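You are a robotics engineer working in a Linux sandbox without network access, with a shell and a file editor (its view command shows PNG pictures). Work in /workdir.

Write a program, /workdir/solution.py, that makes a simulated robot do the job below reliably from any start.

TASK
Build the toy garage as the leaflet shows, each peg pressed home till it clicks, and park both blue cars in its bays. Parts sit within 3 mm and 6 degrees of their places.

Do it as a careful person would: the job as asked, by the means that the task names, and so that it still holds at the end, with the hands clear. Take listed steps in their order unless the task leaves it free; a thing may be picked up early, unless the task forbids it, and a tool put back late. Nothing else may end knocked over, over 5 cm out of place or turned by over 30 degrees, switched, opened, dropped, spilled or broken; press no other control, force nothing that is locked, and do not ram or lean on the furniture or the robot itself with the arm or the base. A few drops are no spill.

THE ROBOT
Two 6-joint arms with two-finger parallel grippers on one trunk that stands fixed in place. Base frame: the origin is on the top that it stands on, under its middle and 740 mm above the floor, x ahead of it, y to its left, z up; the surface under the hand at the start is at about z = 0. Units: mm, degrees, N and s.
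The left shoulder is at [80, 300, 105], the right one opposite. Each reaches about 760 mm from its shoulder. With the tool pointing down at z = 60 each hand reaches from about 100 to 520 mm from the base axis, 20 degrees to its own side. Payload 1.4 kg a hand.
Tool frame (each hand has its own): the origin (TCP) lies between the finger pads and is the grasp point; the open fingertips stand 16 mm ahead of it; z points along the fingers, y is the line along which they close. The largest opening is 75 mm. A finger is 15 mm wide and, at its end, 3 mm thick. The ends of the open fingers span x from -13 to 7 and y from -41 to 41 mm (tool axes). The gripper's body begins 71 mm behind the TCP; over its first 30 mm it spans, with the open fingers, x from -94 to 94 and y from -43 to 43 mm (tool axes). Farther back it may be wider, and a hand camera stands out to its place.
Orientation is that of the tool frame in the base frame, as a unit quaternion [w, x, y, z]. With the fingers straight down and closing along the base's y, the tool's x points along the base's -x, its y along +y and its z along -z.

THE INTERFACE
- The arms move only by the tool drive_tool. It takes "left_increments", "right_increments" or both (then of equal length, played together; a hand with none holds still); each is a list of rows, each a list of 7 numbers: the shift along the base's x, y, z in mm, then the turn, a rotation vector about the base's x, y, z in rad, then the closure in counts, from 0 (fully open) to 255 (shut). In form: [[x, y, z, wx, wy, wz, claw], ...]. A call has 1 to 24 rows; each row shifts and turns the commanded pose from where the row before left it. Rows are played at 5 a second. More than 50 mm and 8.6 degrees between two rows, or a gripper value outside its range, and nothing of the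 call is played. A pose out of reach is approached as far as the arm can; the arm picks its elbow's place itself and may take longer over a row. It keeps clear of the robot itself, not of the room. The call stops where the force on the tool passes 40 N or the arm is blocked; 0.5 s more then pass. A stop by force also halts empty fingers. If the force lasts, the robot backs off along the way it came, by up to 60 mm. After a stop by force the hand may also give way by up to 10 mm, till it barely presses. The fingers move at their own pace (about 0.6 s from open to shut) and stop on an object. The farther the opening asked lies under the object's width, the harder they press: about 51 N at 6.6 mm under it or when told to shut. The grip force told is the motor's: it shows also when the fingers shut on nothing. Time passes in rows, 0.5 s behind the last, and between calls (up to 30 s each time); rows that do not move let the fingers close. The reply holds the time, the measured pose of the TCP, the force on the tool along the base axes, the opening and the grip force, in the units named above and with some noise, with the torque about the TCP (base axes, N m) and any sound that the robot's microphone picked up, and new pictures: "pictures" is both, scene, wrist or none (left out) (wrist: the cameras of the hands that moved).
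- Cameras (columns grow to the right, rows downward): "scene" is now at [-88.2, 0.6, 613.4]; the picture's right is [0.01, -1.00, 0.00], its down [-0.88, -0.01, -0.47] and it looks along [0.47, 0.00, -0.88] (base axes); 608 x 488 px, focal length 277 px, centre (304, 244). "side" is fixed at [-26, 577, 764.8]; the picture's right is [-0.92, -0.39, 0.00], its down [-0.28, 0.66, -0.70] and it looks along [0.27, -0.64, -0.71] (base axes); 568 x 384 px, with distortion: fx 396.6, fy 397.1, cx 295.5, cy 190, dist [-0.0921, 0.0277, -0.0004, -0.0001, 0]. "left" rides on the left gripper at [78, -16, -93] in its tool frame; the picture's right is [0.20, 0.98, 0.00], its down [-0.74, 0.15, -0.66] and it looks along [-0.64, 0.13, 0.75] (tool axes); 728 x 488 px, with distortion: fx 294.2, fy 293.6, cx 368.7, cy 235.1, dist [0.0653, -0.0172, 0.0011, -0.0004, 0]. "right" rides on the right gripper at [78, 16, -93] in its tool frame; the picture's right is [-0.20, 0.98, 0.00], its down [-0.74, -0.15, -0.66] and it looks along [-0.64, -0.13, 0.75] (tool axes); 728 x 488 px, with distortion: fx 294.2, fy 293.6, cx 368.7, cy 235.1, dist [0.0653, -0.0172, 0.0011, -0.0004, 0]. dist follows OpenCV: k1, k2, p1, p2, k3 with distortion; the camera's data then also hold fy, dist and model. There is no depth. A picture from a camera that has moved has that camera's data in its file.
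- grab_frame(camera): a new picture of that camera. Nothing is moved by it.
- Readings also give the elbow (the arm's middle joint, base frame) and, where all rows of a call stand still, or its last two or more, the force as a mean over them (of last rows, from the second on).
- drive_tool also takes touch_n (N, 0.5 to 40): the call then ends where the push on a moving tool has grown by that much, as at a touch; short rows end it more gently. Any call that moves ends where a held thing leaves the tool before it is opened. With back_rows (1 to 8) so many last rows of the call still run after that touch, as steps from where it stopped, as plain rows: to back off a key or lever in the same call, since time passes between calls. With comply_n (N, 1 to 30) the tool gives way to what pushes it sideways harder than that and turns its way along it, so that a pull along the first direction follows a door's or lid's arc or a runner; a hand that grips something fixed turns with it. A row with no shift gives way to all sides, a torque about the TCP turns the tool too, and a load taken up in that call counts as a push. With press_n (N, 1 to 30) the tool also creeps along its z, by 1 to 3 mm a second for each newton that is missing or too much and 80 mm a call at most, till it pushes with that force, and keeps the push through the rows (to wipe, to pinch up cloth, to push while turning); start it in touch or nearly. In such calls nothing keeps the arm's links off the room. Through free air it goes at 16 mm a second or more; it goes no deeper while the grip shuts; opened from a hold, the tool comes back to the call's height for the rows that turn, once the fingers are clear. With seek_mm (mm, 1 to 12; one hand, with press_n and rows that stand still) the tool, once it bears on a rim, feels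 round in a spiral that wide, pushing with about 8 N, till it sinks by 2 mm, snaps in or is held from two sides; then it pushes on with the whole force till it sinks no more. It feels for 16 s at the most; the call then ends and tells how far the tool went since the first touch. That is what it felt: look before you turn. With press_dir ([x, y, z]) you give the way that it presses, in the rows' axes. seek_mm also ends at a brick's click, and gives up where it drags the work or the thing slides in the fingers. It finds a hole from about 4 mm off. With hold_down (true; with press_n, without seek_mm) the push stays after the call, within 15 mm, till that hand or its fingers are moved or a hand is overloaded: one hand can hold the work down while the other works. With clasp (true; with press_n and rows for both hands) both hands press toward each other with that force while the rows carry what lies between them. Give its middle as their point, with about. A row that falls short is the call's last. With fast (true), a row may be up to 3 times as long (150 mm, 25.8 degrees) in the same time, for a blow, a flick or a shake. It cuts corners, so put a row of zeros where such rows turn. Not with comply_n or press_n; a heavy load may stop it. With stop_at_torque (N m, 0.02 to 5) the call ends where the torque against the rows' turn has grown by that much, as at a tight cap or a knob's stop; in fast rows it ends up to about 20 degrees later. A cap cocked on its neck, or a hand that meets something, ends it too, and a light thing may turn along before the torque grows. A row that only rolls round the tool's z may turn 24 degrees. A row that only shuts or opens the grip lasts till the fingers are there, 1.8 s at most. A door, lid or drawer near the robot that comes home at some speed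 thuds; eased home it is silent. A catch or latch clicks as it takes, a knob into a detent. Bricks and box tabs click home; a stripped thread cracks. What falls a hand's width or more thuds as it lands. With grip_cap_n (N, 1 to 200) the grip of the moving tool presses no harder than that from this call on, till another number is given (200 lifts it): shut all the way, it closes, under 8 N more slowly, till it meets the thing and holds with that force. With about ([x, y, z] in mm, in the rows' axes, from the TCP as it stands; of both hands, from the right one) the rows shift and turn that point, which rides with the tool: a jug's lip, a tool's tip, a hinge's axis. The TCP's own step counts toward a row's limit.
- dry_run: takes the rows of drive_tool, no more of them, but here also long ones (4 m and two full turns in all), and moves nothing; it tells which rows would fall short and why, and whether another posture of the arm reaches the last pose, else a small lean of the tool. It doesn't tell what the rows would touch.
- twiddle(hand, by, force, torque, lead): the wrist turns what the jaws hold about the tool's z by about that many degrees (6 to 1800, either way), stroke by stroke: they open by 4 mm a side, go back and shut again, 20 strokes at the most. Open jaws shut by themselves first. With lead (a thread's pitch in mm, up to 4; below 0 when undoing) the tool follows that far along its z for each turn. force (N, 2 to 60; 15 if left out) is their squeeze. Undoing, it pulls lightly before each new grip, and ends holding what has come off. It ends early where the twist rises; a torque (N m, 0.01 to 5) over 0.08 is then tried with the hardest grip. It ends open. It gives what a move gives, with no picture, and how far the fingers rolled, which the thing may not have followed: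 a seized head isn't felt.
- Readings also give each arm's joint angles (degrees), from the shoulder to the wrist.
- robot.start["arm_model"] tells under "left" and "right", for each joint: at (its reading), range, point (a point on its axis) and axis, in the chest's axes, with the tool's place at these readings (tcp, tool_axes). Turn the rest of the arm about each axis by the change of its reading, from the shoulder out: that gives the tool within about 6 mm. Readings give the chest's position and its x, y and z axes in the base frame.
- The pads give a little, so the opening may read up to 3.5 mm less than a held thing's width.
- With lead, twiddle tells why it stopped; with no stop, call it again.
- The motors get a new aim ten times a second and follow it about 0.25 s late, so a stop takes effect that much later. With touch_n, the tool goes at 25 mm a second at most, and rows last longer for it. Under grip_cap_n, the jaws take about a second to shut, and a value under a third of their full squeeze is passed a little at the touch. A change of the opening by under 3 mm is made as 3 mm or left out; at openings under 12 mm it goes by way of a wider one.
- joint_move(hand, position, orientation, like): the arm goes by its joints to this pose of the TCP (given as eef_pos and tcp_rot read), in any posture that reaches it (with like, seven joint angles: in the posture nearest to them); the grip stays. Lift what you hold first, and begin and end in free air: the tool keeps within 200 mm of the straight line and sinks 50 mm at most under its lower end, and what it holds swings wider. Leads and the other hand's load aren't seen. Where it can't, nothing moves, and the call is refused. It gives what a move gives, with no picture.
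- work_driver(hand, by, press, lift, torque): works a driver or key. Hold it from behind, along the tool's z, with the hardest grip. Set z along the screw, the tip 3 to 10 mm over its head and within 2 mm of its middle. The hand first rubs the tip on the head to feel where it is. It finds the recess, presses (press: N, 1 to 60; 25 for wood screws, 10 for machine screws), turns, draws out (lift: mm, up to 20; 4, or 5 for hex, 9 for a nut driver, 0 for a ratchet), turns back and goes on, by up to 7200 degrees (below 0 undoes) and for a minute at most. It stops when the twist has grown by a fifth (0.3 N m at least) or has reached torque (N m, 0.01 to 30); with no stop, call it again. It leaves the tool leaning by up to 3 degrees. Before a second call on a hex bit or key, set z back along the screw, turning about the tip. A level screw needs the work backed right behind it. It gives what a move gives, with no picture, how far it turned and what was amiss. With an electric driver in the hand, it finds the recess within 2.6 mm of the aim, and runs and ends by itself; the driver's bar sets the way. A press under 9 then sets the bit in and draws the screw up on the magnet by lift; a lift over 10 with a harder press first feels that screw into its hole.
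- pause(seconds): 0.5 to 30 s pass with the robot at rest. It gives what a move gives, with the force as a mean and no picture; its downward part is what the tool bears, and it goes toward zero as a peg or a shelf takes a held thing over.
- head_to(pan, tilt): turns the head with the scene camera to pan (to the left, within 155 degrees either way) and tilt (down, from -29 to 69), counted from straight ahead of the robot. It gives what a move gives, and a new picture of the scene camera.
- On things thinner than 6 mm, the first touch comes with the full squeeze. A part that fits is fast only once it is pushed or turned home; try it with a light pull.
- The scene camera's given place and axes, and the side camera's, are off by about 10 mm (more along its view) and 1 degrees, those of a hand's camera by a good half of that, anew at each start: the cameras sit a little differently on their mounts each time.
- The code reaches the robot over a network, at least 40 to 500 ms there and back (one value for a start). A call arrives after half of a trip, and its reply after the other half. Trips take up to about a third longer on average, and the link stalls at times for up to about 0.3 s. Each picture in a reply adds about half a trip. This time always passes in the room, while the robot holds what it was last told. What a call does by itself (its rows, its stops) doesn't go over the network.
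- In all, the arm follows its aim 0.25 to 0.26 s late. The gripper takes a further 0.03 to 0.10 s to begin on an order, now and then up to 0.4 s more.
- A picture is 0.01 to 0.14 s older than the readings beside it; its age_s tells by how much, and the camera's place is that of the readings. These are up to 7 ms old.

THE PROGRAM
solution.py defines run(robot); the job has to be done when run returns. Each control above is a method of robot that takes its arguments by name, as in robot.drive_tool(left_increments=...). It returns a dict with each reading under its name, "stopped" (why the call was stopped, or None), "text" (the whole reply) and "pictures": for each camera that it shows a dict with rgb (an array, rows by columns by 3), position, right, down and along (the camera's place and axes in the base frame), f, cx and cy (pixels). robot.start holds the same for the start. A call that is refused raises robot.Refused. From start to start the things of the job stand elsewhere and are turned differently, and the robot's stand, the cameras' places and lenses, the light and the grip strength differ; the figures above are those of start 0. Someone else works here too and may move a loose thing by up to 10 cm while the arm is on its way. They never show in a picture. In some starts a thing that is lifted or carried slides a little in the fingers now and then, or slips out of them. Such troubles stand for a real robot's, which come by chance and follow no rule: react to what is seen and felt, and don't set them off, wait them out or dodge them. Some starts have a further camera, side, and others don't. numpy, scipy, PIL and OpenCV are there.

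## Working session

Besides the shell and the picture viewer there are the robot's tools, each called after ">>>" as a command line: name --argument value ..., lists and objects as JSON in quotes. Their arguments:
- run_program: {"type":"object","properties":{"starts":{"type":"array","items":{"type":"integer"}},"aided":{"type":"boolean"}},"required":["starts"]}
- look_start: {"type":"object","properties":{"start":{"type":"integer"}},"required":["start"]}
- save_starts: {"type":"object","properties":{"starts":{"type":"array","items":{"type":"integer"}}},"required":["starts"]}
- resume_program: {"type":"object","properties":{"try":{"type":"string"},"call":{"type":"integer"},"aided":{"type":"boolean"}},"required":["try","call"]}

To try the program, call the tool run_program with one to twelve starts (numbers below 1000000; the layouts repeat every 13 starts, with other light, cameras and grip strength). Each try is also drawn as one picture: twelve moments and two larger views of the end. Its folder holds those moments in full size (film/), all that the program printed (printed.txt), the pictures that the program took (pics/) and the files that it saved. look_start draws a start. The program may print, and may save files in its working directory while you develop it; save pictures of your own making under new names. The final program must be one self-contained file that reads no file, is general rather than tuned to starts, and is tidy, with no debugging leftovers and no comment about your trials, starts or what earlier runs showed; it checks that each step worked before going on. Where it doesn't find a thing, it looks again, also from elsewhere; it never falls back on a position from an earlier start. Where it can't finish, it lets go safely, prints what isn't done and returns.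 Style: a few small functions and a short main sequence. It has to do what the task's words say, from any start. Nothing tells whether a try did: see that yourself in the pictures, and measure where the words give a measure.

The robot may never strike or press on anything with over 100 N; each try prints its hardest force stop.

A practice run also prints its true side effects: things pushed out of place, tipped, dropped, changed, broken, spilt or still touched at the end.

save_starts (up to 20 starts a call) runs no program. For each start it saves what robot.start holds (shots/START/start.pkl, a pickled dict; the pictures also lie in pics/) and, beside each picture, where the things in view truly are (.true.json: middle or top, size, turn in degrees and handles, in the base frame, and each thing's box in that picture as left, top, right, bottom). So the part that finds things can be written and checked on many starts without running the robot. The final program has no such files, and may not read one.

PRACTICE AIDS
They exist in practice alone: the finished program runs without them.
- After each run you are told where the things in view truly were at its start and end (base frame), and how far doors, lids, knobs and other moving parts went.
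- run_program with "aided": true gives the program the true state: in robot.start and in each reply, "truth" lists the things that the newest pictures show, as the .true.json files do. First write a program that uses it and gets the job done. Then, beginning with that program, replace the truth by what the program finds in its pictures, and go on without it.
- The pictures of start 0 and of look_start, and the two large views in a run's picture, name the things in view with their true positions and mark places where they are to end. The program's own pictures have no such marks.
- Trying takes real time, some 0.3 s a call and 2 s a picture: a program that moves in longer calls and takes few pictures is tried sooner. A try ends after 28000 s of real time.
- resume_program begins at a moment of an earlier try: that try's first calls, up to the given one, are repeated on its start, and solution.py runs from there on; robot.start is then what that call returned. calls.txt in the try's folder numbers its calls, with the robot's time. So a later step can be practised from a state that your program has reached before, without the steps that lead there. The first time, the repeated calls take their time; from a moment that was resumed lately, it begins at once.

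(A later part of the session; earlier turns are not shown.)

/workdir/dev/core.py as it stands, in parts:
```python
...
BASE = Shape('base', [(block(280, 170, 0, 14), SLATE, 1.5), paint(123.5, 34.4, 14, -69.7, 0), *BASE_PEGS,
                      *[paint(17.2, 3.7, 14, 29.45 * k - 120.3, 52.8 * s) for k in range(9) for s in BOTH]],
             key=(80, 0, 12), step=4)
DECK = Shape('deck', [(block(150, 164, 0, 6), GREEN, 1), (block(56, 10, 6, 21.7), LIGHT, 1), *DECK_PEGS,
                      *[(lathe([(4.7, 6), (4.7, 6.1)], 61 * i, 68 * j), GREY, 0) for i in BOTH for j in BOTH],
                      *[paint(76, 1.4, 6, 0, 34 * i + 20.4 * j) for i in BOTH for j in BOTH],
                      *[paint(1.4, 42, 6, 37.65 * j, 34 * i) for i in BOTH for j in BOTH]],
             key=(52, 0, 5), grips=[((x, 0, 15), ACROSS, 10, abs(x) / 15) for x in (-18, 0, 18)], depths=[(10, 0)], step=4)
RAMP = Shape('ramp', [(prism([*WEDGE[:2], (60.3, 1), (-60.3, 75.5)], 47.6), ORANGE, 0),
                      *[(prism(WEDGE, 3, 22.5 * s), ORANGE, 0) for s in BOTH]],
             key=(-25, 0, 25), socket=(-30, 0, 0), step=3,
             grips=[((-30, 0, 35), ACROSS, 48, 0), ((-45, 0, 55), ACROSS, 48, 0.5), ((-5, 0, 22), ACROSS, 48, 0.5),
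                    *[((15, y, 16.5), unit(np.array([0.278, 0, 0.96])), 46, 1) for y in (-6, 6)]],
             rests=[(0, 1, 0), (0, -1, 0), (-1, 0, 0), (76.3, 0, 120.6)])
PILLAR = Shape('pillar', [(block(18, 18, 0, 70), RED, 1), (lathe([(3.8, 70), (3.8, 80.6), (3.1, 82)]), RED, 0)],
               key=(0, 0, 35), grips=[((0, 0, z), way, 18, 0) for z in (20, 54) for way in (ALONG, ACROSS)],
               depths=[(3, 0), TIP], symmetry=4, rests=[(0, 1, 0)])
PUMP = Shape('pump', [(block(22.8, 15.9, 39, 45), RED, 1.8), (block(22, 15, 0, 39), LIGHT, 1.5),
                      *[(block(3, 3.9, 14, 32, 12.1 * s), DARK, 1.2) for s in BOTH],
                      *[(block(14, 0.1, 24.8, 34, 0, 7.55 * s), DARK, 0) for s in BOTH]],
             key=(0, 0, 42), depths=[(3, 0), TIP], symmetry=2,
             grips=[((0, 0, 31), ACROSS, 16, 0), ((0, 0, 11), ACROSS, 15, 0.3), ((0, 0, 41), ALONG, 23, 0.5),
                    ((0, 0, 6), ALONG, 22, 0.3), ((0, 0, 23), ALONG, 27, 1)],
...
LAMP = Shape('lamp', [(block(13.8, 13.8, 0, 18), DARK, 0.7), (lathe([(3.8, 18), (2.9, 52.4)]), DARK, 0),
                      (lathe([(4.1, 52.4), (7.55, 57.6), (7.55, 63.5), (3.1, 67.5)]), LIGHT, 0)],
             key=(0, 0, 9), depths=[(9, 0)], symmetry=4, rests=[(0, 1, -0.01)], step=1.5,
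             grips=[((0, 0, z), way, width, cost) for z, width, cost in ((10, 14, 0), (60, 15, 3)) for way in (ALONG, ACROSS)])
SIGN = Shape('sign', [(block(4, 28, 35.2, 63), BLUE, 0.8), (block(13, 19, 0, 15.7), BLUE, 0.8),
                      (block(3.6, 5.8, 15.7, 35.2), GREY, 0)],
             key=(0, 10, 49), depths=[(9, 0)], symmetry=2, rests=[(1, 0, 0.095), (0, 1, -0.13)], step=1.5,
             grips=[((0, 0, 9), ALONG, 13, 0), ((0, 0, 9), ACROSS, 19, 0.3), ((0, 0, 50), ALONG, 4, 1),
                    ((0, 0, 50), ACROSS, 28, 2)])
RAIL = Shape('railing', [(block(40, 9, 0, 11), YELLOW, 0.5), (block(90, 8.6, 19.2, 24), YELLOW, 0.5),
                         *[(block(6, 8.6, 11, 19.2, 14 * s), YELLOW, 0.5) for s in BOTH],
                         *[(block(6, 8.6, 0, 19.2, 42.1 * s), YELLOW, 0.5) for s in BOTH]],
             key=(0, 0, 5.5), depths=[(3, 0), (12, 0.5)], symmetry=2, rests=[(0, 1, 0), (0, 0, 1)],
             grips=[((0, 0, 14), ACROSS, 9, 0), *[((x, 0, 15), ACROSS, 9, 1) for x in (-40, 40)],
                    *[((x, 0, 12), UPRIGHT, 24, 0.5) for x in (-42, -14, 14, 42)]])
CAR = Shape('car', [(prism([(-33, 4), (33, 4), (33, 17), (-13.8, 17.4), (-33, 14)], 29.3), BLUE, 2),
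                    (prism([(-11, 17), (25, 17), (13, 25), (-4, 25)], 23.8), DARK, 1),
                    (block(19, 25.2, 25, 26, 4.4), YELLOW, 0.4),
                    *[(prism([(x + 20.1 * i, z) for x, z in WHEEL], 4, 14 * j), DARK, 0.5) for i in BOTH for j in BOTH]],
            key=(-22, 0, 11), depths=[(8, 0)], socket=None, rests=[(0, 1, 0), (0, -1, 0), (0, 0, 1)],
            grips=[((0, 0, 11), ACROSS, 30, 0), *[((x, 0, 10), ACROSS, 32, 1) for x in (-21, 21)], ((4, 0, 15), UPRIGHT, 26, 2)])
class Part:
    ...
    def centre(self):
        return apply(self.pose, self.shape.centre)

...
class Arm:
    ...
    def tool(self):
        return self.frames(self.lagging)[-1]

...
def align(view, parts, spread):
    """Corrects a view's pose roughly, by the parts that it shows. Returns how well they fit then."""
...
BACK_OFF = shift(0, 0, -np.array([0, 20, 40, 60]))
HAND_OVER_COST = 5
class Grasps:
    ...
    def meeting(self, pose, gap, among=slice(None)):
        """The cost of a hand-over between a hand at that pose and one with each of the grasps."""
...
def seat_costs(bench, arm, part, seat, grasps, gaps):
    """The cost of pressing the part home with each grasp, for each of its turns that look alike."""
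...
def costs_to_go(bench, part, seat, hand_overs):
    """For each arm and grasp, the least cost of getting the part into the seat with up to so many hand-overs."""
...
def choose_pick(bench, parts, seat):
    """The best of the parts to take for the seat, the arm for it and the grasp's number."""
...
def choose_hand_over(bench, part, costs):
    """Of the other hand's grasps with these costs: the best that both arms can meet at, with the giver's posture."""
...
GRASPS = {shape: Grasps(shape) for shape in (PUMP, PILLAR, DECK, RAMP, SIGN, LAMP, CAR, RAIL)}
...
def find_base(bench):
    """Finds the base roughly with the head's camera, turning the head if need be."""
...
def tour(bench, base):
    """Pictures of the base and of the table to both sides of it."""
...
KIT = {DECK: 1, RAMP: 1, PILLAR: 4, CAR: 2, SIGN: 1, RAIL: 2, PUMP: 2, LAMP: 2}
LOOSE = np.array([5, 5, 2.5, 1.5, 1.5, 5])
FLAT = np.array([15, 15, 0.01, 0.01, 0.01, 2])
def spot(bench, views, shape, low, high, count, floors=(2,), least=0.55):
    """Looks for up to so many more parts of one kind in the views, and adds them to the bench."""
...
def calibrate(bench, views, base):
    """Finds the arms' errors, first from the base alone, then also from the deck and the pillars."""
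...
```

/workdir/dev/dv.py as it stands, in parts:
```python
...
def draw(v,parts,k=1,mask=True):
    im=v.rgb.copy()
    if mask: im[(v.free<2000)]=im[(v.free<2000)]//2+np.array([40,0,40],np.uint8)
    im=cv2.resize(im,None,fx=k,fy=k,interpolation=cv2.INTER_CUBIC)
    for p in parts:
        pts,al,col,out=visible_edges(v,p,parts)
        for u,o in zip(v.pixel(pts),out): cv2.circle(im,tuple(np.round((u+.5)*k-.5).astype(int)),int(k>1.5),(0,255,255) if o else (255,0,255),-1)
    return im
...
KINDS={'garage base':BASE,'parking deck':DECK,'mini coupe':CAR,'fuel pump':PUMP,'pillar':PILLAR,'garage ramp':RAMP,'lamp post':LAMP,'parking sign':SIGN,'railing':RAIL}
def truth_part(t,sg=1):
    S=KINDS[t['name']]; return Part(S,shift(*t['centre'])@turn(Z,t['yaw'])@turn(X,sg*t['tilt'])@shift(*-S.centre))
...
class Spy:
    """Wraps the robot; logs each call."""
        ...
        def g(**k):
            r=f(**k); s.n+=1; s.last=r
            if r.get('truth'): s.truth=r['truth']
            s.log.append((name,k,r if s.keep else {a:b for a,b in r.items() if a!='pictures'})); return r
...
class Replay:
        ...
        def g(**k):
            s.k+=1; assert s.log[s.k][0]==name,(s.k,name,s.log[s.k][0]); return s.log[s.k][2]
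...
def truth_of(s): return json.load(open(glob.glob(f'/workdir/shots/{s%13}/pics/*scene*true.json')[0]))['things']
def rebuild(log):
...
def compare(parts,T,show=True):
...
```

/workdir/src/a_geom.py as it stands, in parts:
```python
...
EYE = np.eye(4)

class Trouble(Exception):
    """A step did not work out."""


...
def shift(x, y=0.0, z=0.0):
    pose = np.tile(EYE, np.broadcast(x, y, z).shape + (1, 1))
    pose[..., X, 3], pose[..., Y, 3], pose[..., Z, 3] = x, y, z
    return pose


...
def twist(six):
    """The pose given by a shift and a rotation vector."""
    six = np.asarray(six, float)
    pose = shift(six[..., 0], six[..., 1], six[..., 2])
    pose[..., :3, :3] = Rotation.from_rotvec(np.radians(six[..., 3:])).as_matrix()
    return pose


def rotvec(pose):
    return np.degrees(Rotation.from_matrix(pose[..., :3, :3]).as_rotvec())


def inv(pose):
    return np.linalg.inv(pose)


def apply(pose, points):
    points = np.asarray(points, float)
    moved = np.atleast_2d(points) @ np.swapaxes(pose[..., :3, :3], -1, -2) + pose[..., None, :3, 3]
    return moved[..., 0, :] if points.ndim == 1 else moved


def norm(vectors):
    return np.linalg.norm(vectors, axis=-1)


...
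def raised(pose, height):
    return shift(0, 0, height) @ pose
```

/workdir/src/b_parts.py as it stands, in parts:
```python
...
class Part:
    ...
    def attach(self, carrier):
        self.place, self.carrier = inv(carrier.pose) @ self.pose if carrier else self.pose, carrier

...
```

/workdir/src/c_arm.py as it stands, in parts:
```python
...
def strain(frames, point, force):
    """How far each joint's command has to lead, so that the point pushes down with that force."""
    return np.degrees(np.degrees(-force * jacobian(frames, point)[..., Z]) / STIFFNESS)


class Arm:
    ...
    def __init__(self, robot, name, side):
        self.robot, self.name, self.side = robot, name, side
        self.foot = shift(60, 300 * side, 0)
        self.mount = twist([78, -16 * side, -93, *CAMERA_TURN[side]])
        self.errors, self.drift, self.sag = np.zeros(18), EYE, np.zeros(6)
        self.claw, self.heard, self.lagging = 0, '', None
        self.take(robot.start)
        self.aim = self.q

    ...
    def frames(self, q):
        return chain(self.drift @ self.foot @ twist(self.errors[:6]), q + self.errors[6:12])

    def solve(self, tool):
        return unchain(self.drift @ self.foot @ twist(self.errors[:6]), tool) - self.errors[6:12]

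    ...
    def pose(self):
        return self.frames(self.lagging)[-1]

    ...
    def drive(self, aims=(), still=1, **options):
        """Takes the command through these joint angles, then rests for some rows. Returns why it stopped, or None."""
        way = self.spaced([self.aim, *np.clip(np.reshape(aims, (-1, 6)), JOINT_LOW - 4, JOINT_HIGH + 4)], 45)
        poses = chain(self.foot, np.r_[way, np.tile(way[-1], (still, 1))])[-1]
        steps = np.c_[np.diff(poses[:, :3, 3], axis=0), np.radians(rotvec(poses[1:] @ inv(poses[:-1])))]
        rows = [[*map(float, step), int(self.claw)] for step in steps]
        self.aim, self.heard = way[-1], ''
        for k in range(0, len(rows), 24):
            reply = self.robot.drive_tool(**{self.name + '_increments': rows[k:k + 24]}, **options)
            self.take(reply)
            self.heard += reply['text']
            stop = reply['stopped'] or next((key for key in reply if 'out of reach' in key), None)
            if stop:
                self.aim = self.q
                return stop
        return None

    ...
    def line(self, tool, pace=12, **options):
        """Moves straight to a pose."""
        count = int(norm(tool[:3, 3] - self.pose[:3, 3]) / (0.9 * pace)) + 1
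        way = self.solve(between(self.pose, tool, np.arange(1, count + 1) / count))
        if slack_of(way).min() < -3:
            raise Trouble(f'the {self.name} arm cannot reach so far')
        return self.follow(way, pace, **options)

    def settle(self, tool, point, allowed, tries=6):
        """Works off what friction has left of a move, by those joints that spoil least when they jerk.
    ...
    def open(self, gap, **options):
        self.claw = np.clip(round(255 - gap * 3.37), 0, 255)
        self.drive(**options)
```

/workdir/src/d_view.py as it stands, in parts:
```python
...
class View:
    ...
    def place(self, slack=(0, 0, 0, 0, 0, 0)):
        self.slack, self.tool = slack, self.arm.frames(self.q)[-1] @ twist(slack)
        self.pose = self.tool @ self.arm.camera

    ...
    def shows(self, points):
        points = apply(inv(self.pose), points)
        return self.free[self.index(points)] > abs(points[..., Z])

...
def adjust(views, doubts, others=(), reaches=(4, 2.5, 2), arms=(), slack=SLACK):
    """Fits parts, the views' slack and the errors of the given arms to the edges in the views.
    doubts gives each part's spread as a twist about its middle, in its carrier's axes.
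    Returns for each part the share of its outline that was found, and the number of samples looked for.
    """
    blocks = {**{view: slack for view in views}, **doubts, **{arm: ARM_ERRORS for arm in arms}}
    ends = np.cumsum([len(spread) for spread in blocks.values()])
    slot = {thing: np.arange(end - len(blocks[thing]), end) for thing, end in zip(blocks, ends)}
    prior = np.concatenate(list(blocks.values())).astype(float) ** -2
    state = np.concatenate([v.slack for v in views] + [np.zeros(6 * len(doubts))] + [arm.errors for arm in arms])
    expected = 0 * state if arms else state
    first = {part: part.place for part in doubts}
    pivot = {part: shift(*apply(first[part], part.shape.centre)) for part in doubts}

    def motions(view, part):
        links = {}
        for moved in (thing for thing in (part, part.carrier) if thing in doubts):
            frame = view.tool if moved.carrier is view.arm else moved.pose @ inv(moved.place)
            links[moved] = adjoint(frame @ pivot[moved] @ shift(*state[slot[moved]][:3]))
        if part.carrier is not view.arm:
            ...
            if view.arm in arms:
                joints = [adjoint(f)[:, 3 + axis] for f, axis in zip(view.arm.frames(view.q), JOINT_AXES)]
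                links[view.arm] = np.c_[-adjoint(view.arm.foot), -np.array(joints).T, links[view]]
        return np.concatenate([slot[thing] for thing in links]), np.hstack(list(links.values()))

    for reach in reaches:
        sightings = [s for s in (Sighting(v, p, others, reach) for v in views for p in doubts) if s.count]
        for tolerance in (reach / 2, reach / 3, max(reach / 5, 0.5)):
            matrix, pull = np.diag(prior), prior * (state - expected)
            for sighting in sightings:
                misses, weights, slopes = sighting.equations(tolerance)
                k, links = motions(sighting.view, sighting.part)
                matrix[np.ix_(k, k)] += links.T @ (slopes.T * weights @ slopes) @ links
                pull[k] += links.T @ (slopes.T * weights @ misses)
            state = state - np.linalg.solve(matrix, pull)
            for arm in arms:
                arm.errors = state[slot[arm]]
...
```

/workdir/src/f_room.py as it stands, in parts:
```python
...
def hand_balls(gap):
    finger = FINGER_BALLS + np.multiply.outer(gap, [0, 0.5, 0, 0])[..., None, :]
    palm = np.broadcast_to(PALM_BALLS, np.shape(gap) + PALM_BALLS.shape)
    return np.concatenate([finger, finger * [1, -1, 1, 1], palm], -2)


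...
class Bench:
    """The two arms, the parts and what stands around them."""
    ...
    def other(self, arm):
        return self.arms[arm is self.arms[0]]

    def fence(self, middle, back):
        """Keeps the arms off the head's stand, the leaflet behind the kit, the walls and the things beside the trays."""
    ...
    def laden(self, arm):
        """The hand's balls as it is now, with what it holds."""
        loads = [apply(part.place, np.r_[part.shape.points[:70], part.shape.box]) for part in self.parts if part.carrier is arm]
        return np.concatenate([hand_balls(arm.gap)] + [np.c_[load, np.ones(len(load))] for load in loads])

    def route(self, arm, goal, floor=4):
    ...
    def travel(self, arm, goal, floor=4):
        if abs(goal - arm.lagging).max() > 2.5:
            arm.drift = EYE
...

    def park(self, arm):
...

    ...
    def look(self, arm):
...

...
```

```bash
cd /workdir/src; python - <<'E'
def sub(f,a,b,n=1):
    s=open(f).read(); assert s.count(a)==1,(f,a,s.count(a))
    open(f,'w').write(s.replace(a,b))
sub('d_view.py',"    expected = 0 * state if arms else state\n","")
sub('d_view.py',"prior * (state - expected)","prior * state")
sub('c_arm.py',"        self.claw, self.heard, self.lagging = 0, '', None\n","        self.claw, self.heard, self.lagging, self.load = 0, '', None, None\n")
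sub('f_room.py','''        loads = [apply(part.place, np.r_[part.shape.points[:70], part.shape.box]) for part in self.parts if part.carrier is arm]
        return np.concatenate([hand_balls(arm.gap)] + [np.c_[load, np.ones(len(load))] for load in loads])
''','''        points = apply(arm.load.place, np.r_[arm.load.shape.points[:70], arm.load.shape.box]) if arm.load else np.zeros((0, 3))
        return np.r_[hand_balls(arm.gap), np.c_[points, np.ones(len(points))]]
''')
sub('c_arm.py',"            self.heard += reply['text']\n","            self.heard += reply['text']\n            dbg_drive(self, rows[k:k + 24], options, reply)  #dbg\n")
sub('a_geom.py','class Trouble(Exception):','''def dbg(*a): print(*a, flush=True)  #dbg
def dbg_drive(*a): pass  #dbg
def dbg_view(*a): pass  #dbg
def dbg_mark(*a): pass  #dbg
class Trouble(Exception):''')
E
cat > i_skills.py <<'E'
# ---------------------------------------------------------------- handling parts

HELD = np.array([3, 0.5, 3, 0.7, 4, 0.7])
RESTING = np.array([1, 1, 1, 0.7, 0.7, 1.5])
SLIDING = np.array([1.5, 1.5, 0.01, 0.01, 0.01, 1])
FIXED = np.full(6, 0.05)
ASTRAY = np.array([3, 3, 3, 0.6, 0.6, 0.6])
PEG_HEIGHT = {PUMP: 9, PILLAR: 10, DECK: 12, RAMP: 9, SIGN: 9, LAMP: 9, RAIL: 8}


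def bearings(bench, arm, marks=(), rough=False):
    """Takes a picture and corrects by it the arm's reckoning, the marks' places and that of the hand's load.

    Returns the share of each one's outline that was found.
    """
    view, load = bench.look(arm), arm.load
    shown = [part for part in marks if view.shows(apply(part.pose, part.shape.points[:60])).mean() > 0.1]
    doubts = {part: FIXED if part.carrier else SLIDING if part.shape is BASE else RESTING for part in shown}
    if rough and shown:
        align(view, shown, [4, 4, 4, 1, 1, 1])
    if load:
        slid = load.place @ arm.grasp
        load.place = twist(np.r_[slid[:3, 3], rotvec(slid)] * [1, 0, 1, 0, 1, 0]) @ inv(arm.grasp)
        doubts[load] = HELD
    found = adjust([view], doubts, bench.parts, (6, 4, 2.5, 2), slack=ASTRAY)
    dbg_view(bench, arm, view, found)  #dbg
    arm.drift = view.tool @ inv(arm.pose) @ arm.drift
    return {part: found.get(part, (0, 0))[0] for part in bench.parts}


def take(bench, arm, part, number, marks):
    """Brings the open hand round the part, looking twice on the way, and shuts it."""
    grasps = GRASPS[part.shape]
    grasp, floor = grasps.poses[number], min(part.lowest, 4)
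    arm.open(grasps.gaps[number])
    bench.travel(arm, arm.solve(part.pose @ grasp @ BACK_OFF[3]), floor)
    for k, ahead in enumerate((BACK_OFF[1], EYE)):
        if bearings(bench, arm, marks, rough=not k)[part] < 0.45:
            raise Trouble(f'the {part.shape.name} is not where it was')
        if k:
            arm.settle(part.pose @ grasp @ BACK_OFF[1], (0, 0, 10), [1.5, 1.5, 3, 2, 2, 2])
        arm.line(part.pose @ grasp @ ahead)
    arm.settle(part.pose @ grasp, (0, 0, 5), [1, 1, 1, 2, 2, 2])
    dbg('  at grasp', six(inv(part.pose @ grasp) @ arm.pose), arm.force)  #dbg
    arm.open(0)
    dbg('  gap', arm.gap, grasps.widths[number], arm.force)  #dbg
    if abs(arm.gap + 1.5 - grasps.widths[number]) > 4.5:
        raise Trouble(f'the {arm.name} hand has not got the {part.shape.name}')
    arm.load, arm.grasp, arm.leeway = part, grasp, grasps.gaps[number]
    part.attach(arm)


def let_go(arm):
    """Opens the hand a little and draws it back."""
    arm.load = None
    arm.open(arm.leeway)
    arm.line(arm.pose @ BACK_OFF[3])


def check_load(bench, arm):
    if bearings(bench, arm)[arm.load] < 0.45:
        raise Trouble(f'the {arm.load.shape.name} is not in the hand')


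def fetch(bench, parts, seat):
    """Picks up whichever of the parts suits the seat best."""
    part, arm, number = choose_pick(bench, parts, seat)
    dbg('pick', part.shape.name, part.centre, arm.name, number, (part.pose @ GRASPS[part.shape].poses[number])[:3, 2])  #dbg
    bench.park(bench.other(arm))
    take(bench, arm, part, number, [p for p in bench.parts if not p.carrier and norm(p.centre - part.centre) < 130])
    arm.line(raised(arm.pose, 35))
    check_load(bench, arm)
    return part


def hand_over(bench, part, number, posture):
    giver, taker = part.carrier, bench.other(part.carrier)
    dbg('hand over', number, posture)  #dbg
    bench.travel(giver, posture)
    check_load(bench, giver)
    take(bench, taker, part, number, [part])
    let_go(giver)
    check_load(bench, taker)
    bench.park(giver)


def pass_on(bench, part, seat):
    """Passes the part from hand to hand till it is held so that it can be seated. Returns the seat, turned to suit."""
    for hand_overs in (3, 2, 1, 0):
        arm = part.carrier
        direct = seat_costs(bench, arm, part, bench.base.pose @ seat, inv(part.place)[None], np.array([arm.leeway]))[:, 0]
        dbg('  direct', arm.name, direct)  #dbg
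        if direct.min() < HAND_OVER_COST + 1 or not hand_overs:
            break
        costs = costs_to_go(bench, part, bench.base.pose @ seat, hand_overs - 1)[int(arm is bench.arms[0])]
        costs += GRASPS[part.shape].meeting(inv(part.place), arm.leeway)
        cost, number, posture = choose_hand_over(bench, part, costs)
        dbg('  via', costs.min(), cost)  #dbg
        if cost >= direct.min():
            break
        hand_over(bench, part, number, posture)
    if not np.isfinite(direct.min()):
        raise Trouble(f'the {part.shape.name} cannot be brought to its place')
    return seat @ part.shape.turns[direct.argmin()]


def bring(bench, part, seat, height, marks):
    """Brings the part to that height over its seat, by eye."""
    arm = part.carrier
    point = lambda: apply(part.place, part.shape.socket or (0, 0, 0))
    goal = lambda above: raised(bench.base.pose @ seat, above) @ inv(part.place)
    allowed = np.r_[0.35, 0.35, 1.5, np.full(3, min(1.2, 40 / part.shape.radius))]
    bench.travel(arm, arm.solve(goal(height + 25)))
    bearings(bench, arm, marks, rough=True)
    arm.line(goal(height + 1))
    for _ in range(4):
        bearings(bench, arm, marks)
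        before = arm.aim
        dbg('  off', off_seat(bench, part, seat))  #dbg
        arm.settle(goal(height), point(), allowed)
        if arm.aim is before:
            break
    return goal, point, allowed


def off_seat(bench, part, seat):
    """The twist from the seat to the part, at its socket."""
    socket = shift(*part.shape.socket or (0, 0, 0))
    off = inv(bench.base.pose @ seat @ socket) @ part.pose @ socket
    return np.r_[off[:3, 3], rotvec(off)]


def press_home(bench, part, seat, marks):
    arm, peg_height = part.carrier, PEG_HEIGHT[part.shape]
    goal, point, allowed = bring(bench, part, seat, peg_height + 3, marks)
    arm.settle(goal(peg_height - 4), point(), allowed, 1)
    dbg('  entered', off_seat(bench, part, seat), arm.force)  #dbg
    arm.line(goal(0))
    dbg('  down', off_seat(bench, part, seat), arm.force)  #dbg
    bearings(bench, arm, marks)  #dbg
    dbg('  seen', off_seat(bench, part, seat), arm.force)  #dbg
    for force in (5, 10, 15, 20, 25, 30):
        q = arm.solve(goal(0))
        arm.drive([q + arm.sag + strain(arm.frames(q), apply(goal(0), point()), force)], 3)
        dbg('  press', force, off_seat(bench, part, seat), arm.force)  #dbg
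        if 'click' in arm.heard:
            break
    arm.drive([arm.q + arm.sag], 2)
    bearings(bench, arm, marks)
    dbg('  home', off_seat(bench, part, seat), arm.force)  #dbg


def set_down(bench, part, seat, marks):
    arm = part.carrier
    goal, point, allowed = bring(bench, part, seat, 5, marks)
    arm.line(goal(-1))
    dbg('  down', off_seat(bench, part, seat), arm.force)  #dbg


def mount(bench, shape, seat):
    loose = [part for part in bench.parts if part.shape is shape and not part.carrier]
    part = fetch(bench, loose, bench.base.pose @ seat)
    seat = pass_on(bench, part, seat)
    arm = part.carrier
    dbg('seat', arm.name, (bench.base.pose @ seat @ inv(part.place))[:3, 2], six(inv(part.place)))  #dbg
    built = [p for p in bench.parts if bench.base in (p, p.carrier)]
    marks = [p for p in built if (p.place[Z, 3] > 80) == (seat[Z, 3] > 85)]
    (set_down if shape is CAR else press_home)(bench, part, seat, marks)
    part.carrier, part.place = bench.base, seat
    let_go(arm)


E
cat > j_main.py <<'E'
# ---------------------------------------------------------------- the job

def on_deck(x, y):
    return shift(x - 61, y, 90)


# The leaflet's steps: a kind of part and its seats on the base.
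STEPS = [(PUMP, [shift(x, 0, 14) for x in (-85, -37)]),
         (PILLAR, [shift(x, y, 14) for x in (-122, 0) for y in (-68, 68)]),
         (DECK, [shift(-61, 0, 84)]),
         (RAMP, [shift(75.4, 0, 14)]),
         (SIGN, [on_deck(-62, 0)]),
         (LAMP, [on_deck(-62, y) for y in (-41, 41)]),
         (CAR, [on_deck(0, y) for y in (-34, 34)]),
         (RAIL, [on_deck(0, y) for y in (-73, 73)])]


def survey(bench):
    base = bench.base = find_base(bench)
    bench.parts.append(base)
    middle = base.centre[Y]
    bench.fence(middle, 440)
    views = tour(bench, base)
    calibrate(bench, views, base)
    for shape, count in KIT.items():
        count -= sum(part.shape is shape for part in bench.parts)
        if count:
            spot(bench, views, shape, (-60, middle - 520), (520, middle + 450), count)
    adjust(views, {part: FLAT if part is base else LOOSE for part in bench.parts}, bench.parts, (3, 2), bench.arms)
    bench.fence(middle, max(440, max(part.centre[X] for part in bench.parts) + 20))


def jobs(bench):
    for shape, seats in STEPS:
        for seat in sorted(seats, key=lambda seat: -(bench.base.pose @ seat)[X, 3]):
            yield shape, seat


def run(robot):
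    bench = Bench(robot)
    survey(bench)
    for shape, seat in jobs(bench):
        mount(bench, shape, seat)
E
cat >> a_geom.py <<'E'
def six(M): return np.r_[M[:3,3],rotvec(M)]  #dbg
E
cat > ../build.py <<'E'
import glob,sys,re
src=''.join(open(f).read() for f in sorted(glob.glob('/workdir/src/?_*.py')))
open('/workdir/dev/core.py','w').write(src)
if len(sys.argv)>1:
    out=''.join(l for l in src.splitlines(True) if not l.rstrip().endswith('#dbg'))
    open('/workdir/solution.py' if sys.argv[1]=='x' else sys.argv[1],'w').write(out.rstrip()+'\n')
E
cat > ../dev/drv.py <<'E'
# development driver: logs, overlays, checkpoints
from dv import *
import traceback, copyreg, io
SHAPES={s.name:s for s in KINDS.values()}
class P(pickle.Pickler):
    def persistent_id(s,o):
        if isinstance(o,Shape): return o.name
        if isinstance(o,(Spy,Replay,Fake)): return 'robot'
def dump(o,f): P(open(f,'wb')).dump(o)
def undump(f,robot=None):
    class U(pickle.Unpickler):
        def persistent_load(s,k): return robot if k=='robot' else SHAPES[k]
    return U(open(f,'rb')).load()
PLAIN=None
def hooks(robot):
    def drive(arm,rows,opt,r):
        odd={k:v for k,v in r.items() if k not in robot.start and 'joints allow' not in k and 'mean force' not in k and k not in('truth',)}
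        if odd or r['stopped']: print(f'    [{robot.n}] {arm.name} stopped={r["stopped"]} {odd}',flush=True)
    def view(bench,arm,v,found):
        s=' '.join(f'{p.shape.name}{"*" if p.carrier is arm else ""}:{a:.2f}/{n}' for p,(a,n) in found.items())
        extra=''
        if arm.load: extra=f' slid {six(arm.load.place@arm.grasp)}'
        print(f'    [{robot.n}] look {arm.name} {np.array(v.slack)} {s}{extra}',flush=True)
        if robot.truth and arm.load:
            tb=[t for t in robot.truth if t['name']=='garage base']; c=[t for t in robot.truth if KINDS.get(t['name']) is arm.load.shape]
            if tb and c:
                mine=v.tool@arm.load.place; t=min(c,key=lambda t:norm(apply(mine,arm.load.shape.centre)-t['centre']))
                print('      truth-mine (base frame)',apply(inv(truth_part(tb[0]).pose),t['centre'])-apply(inv(bench.base.pose)@mine,arm.load.shape.centre),'yaw',round(t['yaw']-tb[0]['yaw'],1),'tilt',t['tilt'])
        cv2.imwrite(f'v{robot.n:04d}.jpg',draw(v,list(found))[:,:,::-1],[1,92])
    def mark(bench,name):
        dump(bench,f'cp{robot.n:04d}.pkl'); print(f'== checkpoint {robot.n} {name} cpu {time.process_time():.0f} clock {robot.last.get("clock")}',flush=True)
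    core.dbg_drive,core.dbg_view,core.dbg_mark=drive,view,mark
def wrap(robot,body,n0=0):
    sys.stdout=open('out.txt','w'); robot=Spy(robot,False); robot.n=n0; hooks(robot)
    try: body(robot)
    except Exception: print(traceback.format_exc())
    print('cpu',time.process_time(),robot.n)
    pickle.dump(robot.log,open('log.pkl','wb')); sys.stdout.flush()
def restore(robot,f):
    bench=undump(f,robot)
    for a in bench.arms: a.take(robot.start) if a.name+'_eef_pos' in robot.start else None
    return bench
E
cat > ../solution.py <<'E'
import sys; sys.path.insert(0,'/workdir/dev')
from drv import *
def body(robot):
    bench=Bench(robot); survey(bench); print([(p.shape.name,p.centre.round()) for p in bench.parts])
    for shape,seat in list(jobs(bench))[:3]:
        core.dbg_mark(bench,shape.name); mount(bench,shape,seat)
    core.dbg_mark(bench,'end')
def run(robot): wrap(robot,body)
E
cd ..; python build.py; cd dev; cat > u7.py <<'E'
from drv import *
for s in map(int,sys.argv[1:]):
    log=pickle.load(open(f'../runs/010_start{s}/log.pkl','rb')); bench,views=rebuild(log); t=time.time()
    core.tour=lambda b,base:views
    survey(bench); out,M=compare(bench.parts,truth_of(s),False); print(s,len(bench.parts),[round(d,1) for p,e,d in out],time.time()-t)
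    dump(bench,f'../tmp/b{s}.pkl')
    for shape,seat in jobs(bench):
        t=time.time(); loose=[p for p in bench.parts if p.shape is shape and not p.carrier]
        try:
            part,arm,k=choose_pick(bench,loose,bench.base.pose@seat); g=GRASPS[shape]
            d=seat_costs(bench,arm,part,bench.base.pose@seat,g.poses[[k]],g.gaps[[k]]).min()
            print(' ',shape.name,arm.name,k,'dir',(part.pose@g.poses[k])[:3,2],'in part',g.poses[k][:3,3],g.poses[k][:3,2],'direct',round(d,1),round(time.time()-t,1))
        except Trouble as e:
            print(' ',e); 
            if not loose: continue
            part=loose[0]
        part.carrier,part.place=bench.base,seat
E
python u7.py 0
```

```text
0 16 [np.float64(3.6), np.float64(2.8), np.float64(3.3), np.float64(3.3), np.float64(2.2), np.float64(2.0), np.float64(3.3), np.float64(1.8), np.float64(1.1), np.float64(1.7), np.float64(1.0), np.float64(1.1), np.float64(1.8), np.float64(1.9), np.float64(0.8), np.float64(1.0)] 9.516740083694458
  pump right 3 dir [-0.01 -0.27 -0.96] in part [ 0.78  0.   33.9 ] [-0.26  0.   -0.97] direct 0.4 0.2
  pump right 322 dir [-0.   -0.02 -1.  ] in part [  0. -11.  23.] [ 0.  1. -0.] direct inf 1.4
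  pillar right 330 dir [ 0.26 -0.01 -0.96] in part [-0.78  0.   56.9 ] [ 0.26  0.   -0.97] direct 0.4 0.3
  pillar right 234 dir [ 0.26 -0.02 -0.96] in part [ 0.    0.78 56.9 ] [ 0.   -0.26 -0.97] direct 0.3 0.3
  pillar right 330 dir [ 0.26 -0.02 -0.96] in part [-0.78  0.   56.9 ] [ 0.26  0.   -0.97] direct 0.4 0.3
  pillar right 234 dir [ 0.27 -0.03 -0.96] in part [ 0.    0.78 56.9 ] [ 0.   -0.26 -0.97] direct 0.3 0.3
  deck left 23 dir [ 0.    0.5  -0.87] in part [ 5.    0.   23.66] [-0.5   0.   -0.87] direct 4.4 0.1
  ramp left 0 dir [ 0. -0. -1.] in part [-30.   0.  38.] [ 0.  0. -1.] direct 1.5 0.0
  sign right 127 dir [-0.01 -0.5  -0.87] in part [ 4.5   0.   57.79] [-0.5   0.   -0.87] direct 1.2 0.1
  lamp right 140 dir [ 0.5  -0.01 -0.86] in part [ 0.    4.5  67.79] [ 0.   -0.5  -0.87] direct 1.4 0.1
  lamp right 94 dir [ 0.    0.25 -0.97] in part [-2.33  0.   18.69] [ 0.26  0.   -0.97] direct 3.2 0.1
  car right 14 dir [-0.17 -0.2  -0.96] in part [-2.07  0.   18.73] [ 0.26  0.   -0.97] direct 1.9 0.1
  car right 2 dir [ 0.    0.26 -0.97] in part [ 2.07  0.   18.73] [-0.26  0.   -0.97] direct inf 0.2
  railing right 94 dir [ 0.01  0.25 -0.97] in part [-3.11  0.   25.59] [ 0.26  0.   -0.97] direct 0.4 0.3
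  railing right 567 dir [-0.01 -0.01 -1.  ] in part [ 42. -12.  12.] [0. 1. 0.] direct inf 5.1
```

>>> run_program --starts '[0]' --aided true

```text
start 0: the program ran to its end; ended at 289 s after 175 calls; force stops 0; side effects: none; picture: runs/011_start0/film.png
truly, at the start (base frame, mm): garage base middle [253.0, -2.0, 12.0], turned 46.0 degrees; parking deck middle [399.0, 291.0, 25.0], turned -90.0 degrees; mini coupe middle [240.0, -250.0, 17.0], turned -90.0 degrees; mini coupe middle [242.0, -386.0, 17.0], turned -132.0 degrees; fuel pump middle [361.0, -336.0, 12.0], turned -78.0 degrees; fuel pump middle [400.0, -392.0, 27.0], turned -90.0 degrees; pillar middle [465.0, -218.0, 45.0], turned -90.0 degrees; pillar middle [465.0, -276.0, 45.0], turned -90.0 degrees; pillar middle [465.0, -334.0, 45.0], turned -90.0 degrees; pillar middle [465.0, -392.0, 45.0], turned -90.0 degrees; garage ramp middle [254.0, 289.0, 45.0], turned -90.0 degrees; lamp post middle [400.0, -218.0, 38.0], turned -90.0 degrees; lamp post middle [400.0, -276.0, 38.0], turned -90.0 degrees; parking sign middle [330.0, -392.0, 36.0], turned -90.0 degrees; railing middle [328.0, -234.0, 9.0], turned 103.0 degrees; railing middle [294.0, -270.0, 16.0], turned -90.0 degrees
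truly, at the end (base frame, mm): garage base middle [253.0, -2.0, 12.0], turned 45.0 degrees; parking deck middle [399.0, 291.0, 25.0], turned -90.0 degrees; mini coupe middle [240.0, -250.0, 17.0], turned -90.0 degrees; mini coupe middle [242.0, -386.0, 17.0], turned -132.0 degrees; fuel pump middle [193.0, -63.0, 37.0], turned 45.0 degrees; fuel pump middle [227.0, -29.0, 37.0], turned 46.0 degrees; pillar middle [465.0, -218.0, 45.0], turned -90.0 degrees; pillar middle [465.0, -276.0, 45.0], turned -90.0 degrees; pillar middle [301.0, -50.0, 56.0], turned -45.0 degrees; pillar middle [465.0, -392.0, 45.0], turned -90.0 degrees; garage ramp middle [254.0, 289.0, 45.0], turned -90.0 degrees; lamp post middle [400.0, -218.0, 38.0], turned -90.0 degrees; lamp post middle [400.0, -276.0, 38.0], turned -90.0 degrees; parking sign middle [330.0, -392.0, 36.0], turned -90.0 degrees; railing middle [328.0, -234.0, 9.0], turned 103.0 degrees; railing middle [294.0, -270.0, 16.0], turned -90.0 degrees
```

```bash
cd /workdir; cut -c1-230 runs/011_start0/out.txt
```

```text
[('base', array([256.,  -5.,  12.])), ('deck', array([406., 287.,  25.])), ('pillar', array([ 469., -226.,   45.])), ('pillar', array([ 467., -342.,   47.])), ('pillar', array([ 466., -401.,   47.])), ('pillar', array([ 468., -284
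== checkpoint 47 pump cpu 11 clock 117.3
pick pump [ 400.68 -400.2    28.32] right 3 [-0.   -0.27 -0.96]
    [50] look right [ 0.47 -0.36  0.24  0.14  0.36  0.19] pillar:0.93/84 pillar:1.00/117 sign:0.99/150 pump:0.94/150 pump:0.97/150
    [52] look right [ 0.45 -0.51 -0.07 -0.   -0.07  0.03] pillar:0.86/88 pillar:0.99/116 sign:0.99/151 pump:0.86/147 pump:0.93/150
  at grasp [-0.5   0.12 -0.51 -0.14  0.24  0.42] [ 1.1 -1.   0. ]
  gap 14.4 16 [ 2.7 -0.2  0.5]
    [63] look right [0. 0. 0. 0. 0. 0.] pump*:1.00/62 slid [ 0.94 -0.19 -1.77  0.35 -0.39 -0.5 ]
      truth-mine (base frame) [-3.02  4.06 -3.28] yaw -136.0 tilt 0
  direct right [ inf 0.38]
seat right [ 0.17  0.18 -0.97] [ -0.58  -0.19  32.42 178.13  -0.7  -22.83]
    [66] look right [ 0.62 -0.27 -1.03  0.08  0.14 -0.07] base:0.96/238 pump*:0.95/63 slid [ 3.46  0.36 -5.17  0.71 -2.38  0.32]
      truth-mine (base frame) [ 3.47 -0.57 -3.69] yaw -1.0 tilt 1
    [68] look right [-0.18 -0.31 -0.09 -0.05 -0.02  0.02] base:0.92/232 pump*:0.81/64 slid [ 1.03 -0.21 -1.73  0.13  0.01 -0.21]
      truth-mine (base frame) [ 0.11  0.25 -0.65] yaw 0.0 tilt 2
  off [-2.83  0.42 13.17  0.09 -2.09  0.2 ]
    [75] look right [ 0.26  0.33 -0.12  0.02  0.09 -0.01] base:0.92/234 pump*:0.86/64 slid [ 0.96 -0.22 -1.66  0.14  0.02 -0.11]
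      truth-mine (base frame) [-0.31  0.08 -0.85] yaw -1.0 tilt 3
  off [-0.13 -0.11 11.38 -0.69 -2.82 -0.04]
  entered [ 0.18 -0.01  5.   -1.14 -0.93  0.08] [0.6 1.1 0. ]
  down [ 0.17 -0.14  2.45 -0.11  0.18  0.35] [1.  0.8 1.8]
    [78] look right [-0.03  0.07  0.6  -0.14  0.04  0.06] base:0.88/233 pump*:0.94/63 slid [ 0.95 -0.19 -1.67  0.12 -0.02 -0.27]
      truth-mine (base frame) [-0.47 -0.35 -0.39] yaw 0.0 tilt 0
  seen [-0.06 -0.4   1.89 -0.24  0.18  0.42] [1.  0.8 1.8]
  press 5 [ 0.21 -0.24  1.19 -0.11  0.08  0.29] [0.6 1.4 4.4]
  press 10 [ 0.59 -0.77  0.69 -0.27  0.04  0.33] [0.4 0.1 9.5]
  press 15 [ 1.07 -0.53  0.   -0.19 -0.09  0.33] [ 0.9  1.1 14.6]
    [82] right stopped=None {'heard': 'snap'}
  press 20 [ 1.24 -0.57 -1.4  -0.03 -0.27  0.38] [ 0.   0.3 18.1]
  press 25 [ 2.73 -0.35 -2.67  0.01 -0.55  0.39] [-0.7 -0.8 22.8]
  press 30 [ 4.98  0.11 -6.3   0.21 -1.3   0.41] [-1.1  0.5 26.4]
    [86] look right [-0.17 -0.72 -0.32  0.12 -0.05  0.03] base:0.87/235 pump*:0.90/63 slid [ 0.88 -0.24 -1.7   0.06 -0.34 -0.16]
      truth-mine (base frame) [-0.63 -0.17 -0.16] yaw -1.0 tilt 0
  home [-0.34 -0.14  0.66 -0.06  0.51  0.14] [-0.3  0.   1.8]
== checkpoint 88 pump cpu 12 clock 173.1
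pick pump [ 362.38 -342.76   12.98] right 322 [-0.01 -0.03 -1.  ]
    [91] look right [ 1.03 -0.18  0.44  0.08 -0.19  0.08] pillar:1.00/116 sign:0.99/151 railing:0.93/203 railing:0.90/170 pump:0.97/153 lamp:0.95/131 lamp:0.98/101
    [93] look right [1.1  0.31 0.07 0.08 0.19 0.05] pillar:1.00/62 sign:0.99/152 railing:0.93/179 railing:0.86/159 pump:0.99/151 lamp:0.92/114 lamp:0.98/43
  at grasp [ 0.68  0.01 -0.76 -0.03 -0.04  0.1 ] [0.3 0.5 1.5]
  gap 26.0 27 [-0.9 -0.5  2.2]
    [97] look right [0. 0. 0. 0. 0. 0.] pump*:0.99/99 slid [-0.55 -0.25  1.15  0.31 -0.42  0.03]
      truth-mine (base frame) [-0.53  3.41 -2.09] yaw -124.0 tilt 89
  direct right [inf inf]
  via 5.654241629357872 7.103307515840337
hand over 46 [ 16.79   8.73 109.61  46.89  46.25  70.09]
    [99] look right [0. 0. 0. 0. 0. 0.] pump*:0.85/95 slid [-0.67 -0.01  1.5  -1.18  1.73 -0.98]
      truth-mine (base frame) [-2.39  0.44 -1.25] yaw -193.0 tilt 57
    [103] look left [-0.53  0.51  3.05 -0.56 -1.06  1.94] pump:0.83/103
    [105] look left [-0.39 -0.08 -0.36  0.66 -0.07  0.64] pump:0.76/99
  at grasp [-0.15  0.04  1.    0.17  0.    0.28] [-1.3 -0.8 -0.6]
  gap 14.6 16 [-1.2  1.5 -0.2]
    [114] look left [0. 0. 0. 0. 0. 0.] pump*:0.79/68 slid [ 0.71 -0.44 -2.09  0.6   0.49  0.27]
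      truth-mine (base frame) [-0.33  0.65 -0.93] yaw -193.0 tilt 56
  direct left [ inf 0.47]
seat left [-0.18 -0.2  -0.96] [  0.47   0.46  32.08  -0.5  164.51   0.8 ]
    [118] look left [ 0.01  0.31  0.37 -0.07  0.17  0.07] base:0.92/168 pump:0.77/93 pump*:0.91/68 slid [-1.57  0.54  0.29 -0.23 -0.39 -2.34]
      truth-mine (base frame) [0.72 1.19 0.17] yaw 0.0 tilt 3
    [120] look left [ 1.29  0.3  -0.71  0.23  0.11 -0.12] base:0.91/170 pump:0.93/129 pump*:0.75/59 slid [-1.2  -0.02 -0.28  0.8  -0.75  0.4 ]
      truth-mine (base frame) [-0.49  0.66 -0.12] yaw -3.0 tilt 0
  off [-0.47  2.08 15.62  0.17 -0.33 -2.91]
    [123] look left [ 0.41 -0.13  0.1  -0.25  0.04  0.03] base:0.85/170 pump:0.74/140 pump*:0.81/57 slid [-1.37  0.01 -0.1   0.88 -0.89  0.42]
      truth-mine (base frame) [-0.24  0.07 -0.17] yaw -1.0 tilt 1
  off [-0.24 -0.19 12.67 -0.49 -0.36 -1.04]
  entered [ 0.36 -0.49  4.9  -1.39 -0.25 -0.07] [1.5 0.4 1.4]
  down [ 0.51  0.04  1.97 -0.05  0.04  0.16] [ 0.9 -1.7  1.5]
    [126] look left [-0.17 -0.25  0.44  0.08 -0.02 -0.02] base:0.82/170 pump:0.85/150 pump*:0.95/39 slid [ 0.86 -0.28 -2.22  0.47  0.51 -0.42]
      truth-mine (base frame) [-2.65 -1.32 -1.57] yaw 1.0 tilt 1
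  seen [-2.64 -0.6   3.07  0.05  1.42  1.04] [ 0.9 -1.7  1.5]
  press 5 [-2.12 -1.14  2.28 -0.04  1.14  0.71] [0.3 0.2 8. ]
  press 10 [-2.33 -1.34  1.75 -0.16  1.21  0.53] [-0.4  0.5 10.5]
  press 15 [-2.67 -1.51  1.04 -0.22  1.26  0.37] [ 1.2 -1.2 17.3]
    [130] left stopped=None {'heard': 'snap'}
  press 20 [-3.15 -2.11 -0.37 -0.32  1.26  0.3 ] [ 0.   0.7 20.6]
  press 25 [-3.96 -3.46 -2.03 -0.74  1.34  0.27] [-0.2  2.2 23.8]
  press 30 [-4.94 -4.94 -6.03 -1.28  1.65  0.2 ] [ 0.2  0.5 28.2]
    [134] look left [ 0.64  0.29 -0.57 -0.08 -0.11  0.  ] base:0.83/167 pump:0.80/145 pump*:0.94/35 slid [-0.7  -0.01 -0.86  0.48 -0.42 -0.46]
      truth-mine (base frame) [-0.99 -1.03 -0.29] yaw 0.0 tilt 0
  home [-0.32 -0.32  0.79  0.02 -0.29  0.28] [0.1 0.9 2.1]
== checkpoint 136 pillar cpu 16 clock 239.7
pick pillar [ 468.62 -342.38   45.98] right 234 [ 0.25 -0.01 -0.97]
    [141] look right [ 2.14 -0.44 -1.27  0.09 -0.36  0.09] pillar:0.96/113 pillar:0.97/116 pillar:1.00/114 pillar:1.00/117 lamp:0.95/21
    [143] look right [-0.13 -0.29  0.15  0.02 -0.26  0.28] pillar:0.97/97 pillar:0.90/117 pillar:1.00/113 pillar:0.98/117 lamp:0.83/18
  at grasp [ 0.55  0.04  0.28 -0.11  0.32 -0.06] [ 0.7 -0.1  1.1]
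  gap 17.1 18 [ 1.  -1.   2.8]
    [148] look right [0. 0. 0. 0. 0. 0.] pillar*:0.95/65 slid [ 2.57 -0.52 -3.76 -0.99 -1.83 -1.31]
      truth-mine (base frame) [ 2.74  2.85 -3.09] yaw -138.0 tilt 1
  direct right [1.84 0.45 1.09  inf]
seat right [ 0.17  0.15 -0.97] [  0.39  -2.6   53.81 122.16 119.14 -14.78]
    [150] look right [ 0.19  0.04  0.08 -0.49  0.02  0.18] base:0.96/180 pump:0.67/76 pillar*:0.98/65 slid [ 2.76 -0.43 -4.09 -0.92 -1.88 -1.07]
      truth-mine (base frame) [-1.26  0.54  0.06] yaw -89.0 tilt 1
    [152] look right [ 0.43 -0.27 -0.05  0.01  0.03 -0.05] base:0.95/173 pump:0.83/117 pillar*:0.97/65 slid [ 2.41 -0.48 -3.6  -0.89 -1.52 -0.76]
      truth-mine (base frame) [-1.42  0.53  0.36] yaw -89.0 tilt 1
  off [-0.93 -0.58 16.64  0.18 -0.26 -0.27]
    [158] look right [ 0.31 -0.35  0.89  0.15  0.13 -0.03] base:0.95/166 pump:0.81/132 pillar*:1.00/65 slid [ 2.41 -0.45 -3.64 -0.83 -1.45 -0.85]
      truth-mine (base frame) [-2.23  0.56  0.62] yaw -89.0 tilt 1
  off [-0.56 -0.06 10.38  1.05  0.17  0.17]
    [162] look right [-0.14 -0.15  0.03  0.06  0.01 -0.01] base:0.96/171 pump:0.84/126 pillar*:1.00/65 slid [ 2.52 -0.4  -3.78 -0.72 -1.54 -0.67]
      truth-mine (base frame) [-1.88  0.09  0.85] yaw -89.0 tilt 1
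  off [-0.08 -0.11 14.15  0.49  0.15 -0.27]
  entered [-0.06  0.59  8.14  1.35  0.19 -0.44] [-0.7 -1.2  7.2]
  down [-0.01  0.35  8.26 -0.34  0.06  0.14] [0.4 1.6 5.4]
    [165] look right [ 0.16  0.14 -0.88 -0.   -0.05 -0.05] base:0.96/168 pump:0.75/144 pillar*:1.00/65 slid [ 2.17 -0.46 -3.39 -0.79 -1.26 -0.77]
      truth-mine (base frame) [-1.56  0.66  1.21] yaw -89.0 tilt 2
  seen [ 0.14  0.48  8.79 -0.11  0.04  0.4 ] [0.4 1.6 5.4]
  press 5 [-0.12  0.8   8.3   0.04  0.1   0.56] [-0.2 -0.2 10.7]
  press 10 [-0.17  1.23  7.5  -0.01  0.11  0.56] [ 0.6 -0.3 15.2]
  press 15 [0.09 1.23 7.01 0.14 0.04 0.57] [-0.9 -0.6 19.7]
  press 20 [-0.41  2.45  5.83  0.34  0.19  0.54] [-1.4 -0.9 23.4]
  press 25 [-0.15  4.53  2.2   1.01  0.13  0.57] [ 0.2 -1.1 26.6]
  press 30 [0.09 5.   0.7  0.99 0.06 0.58] [-0.6 -0.3 30.7]
    [173] look right [-0.26  0.16 -0.14 -0.12 -0.05  0.08] base:0.96/169 pump:0.76/144 pillar*:1.00/65 slid [ 2.09 -0.44 -3.33 -0.68 -1.22 -0.46]
      truth-mine (base frame) [-1.44  0.6   1.3 ] yaw -89.0 tilt 2
  home [ 0.2   0.36  8.7  -0.44  0.04  0.1 ] [-0.9 -1.3  3.6]
== checkpoint 175 end cpu 17 clock 288.9
cpu 17.147737774 175
```

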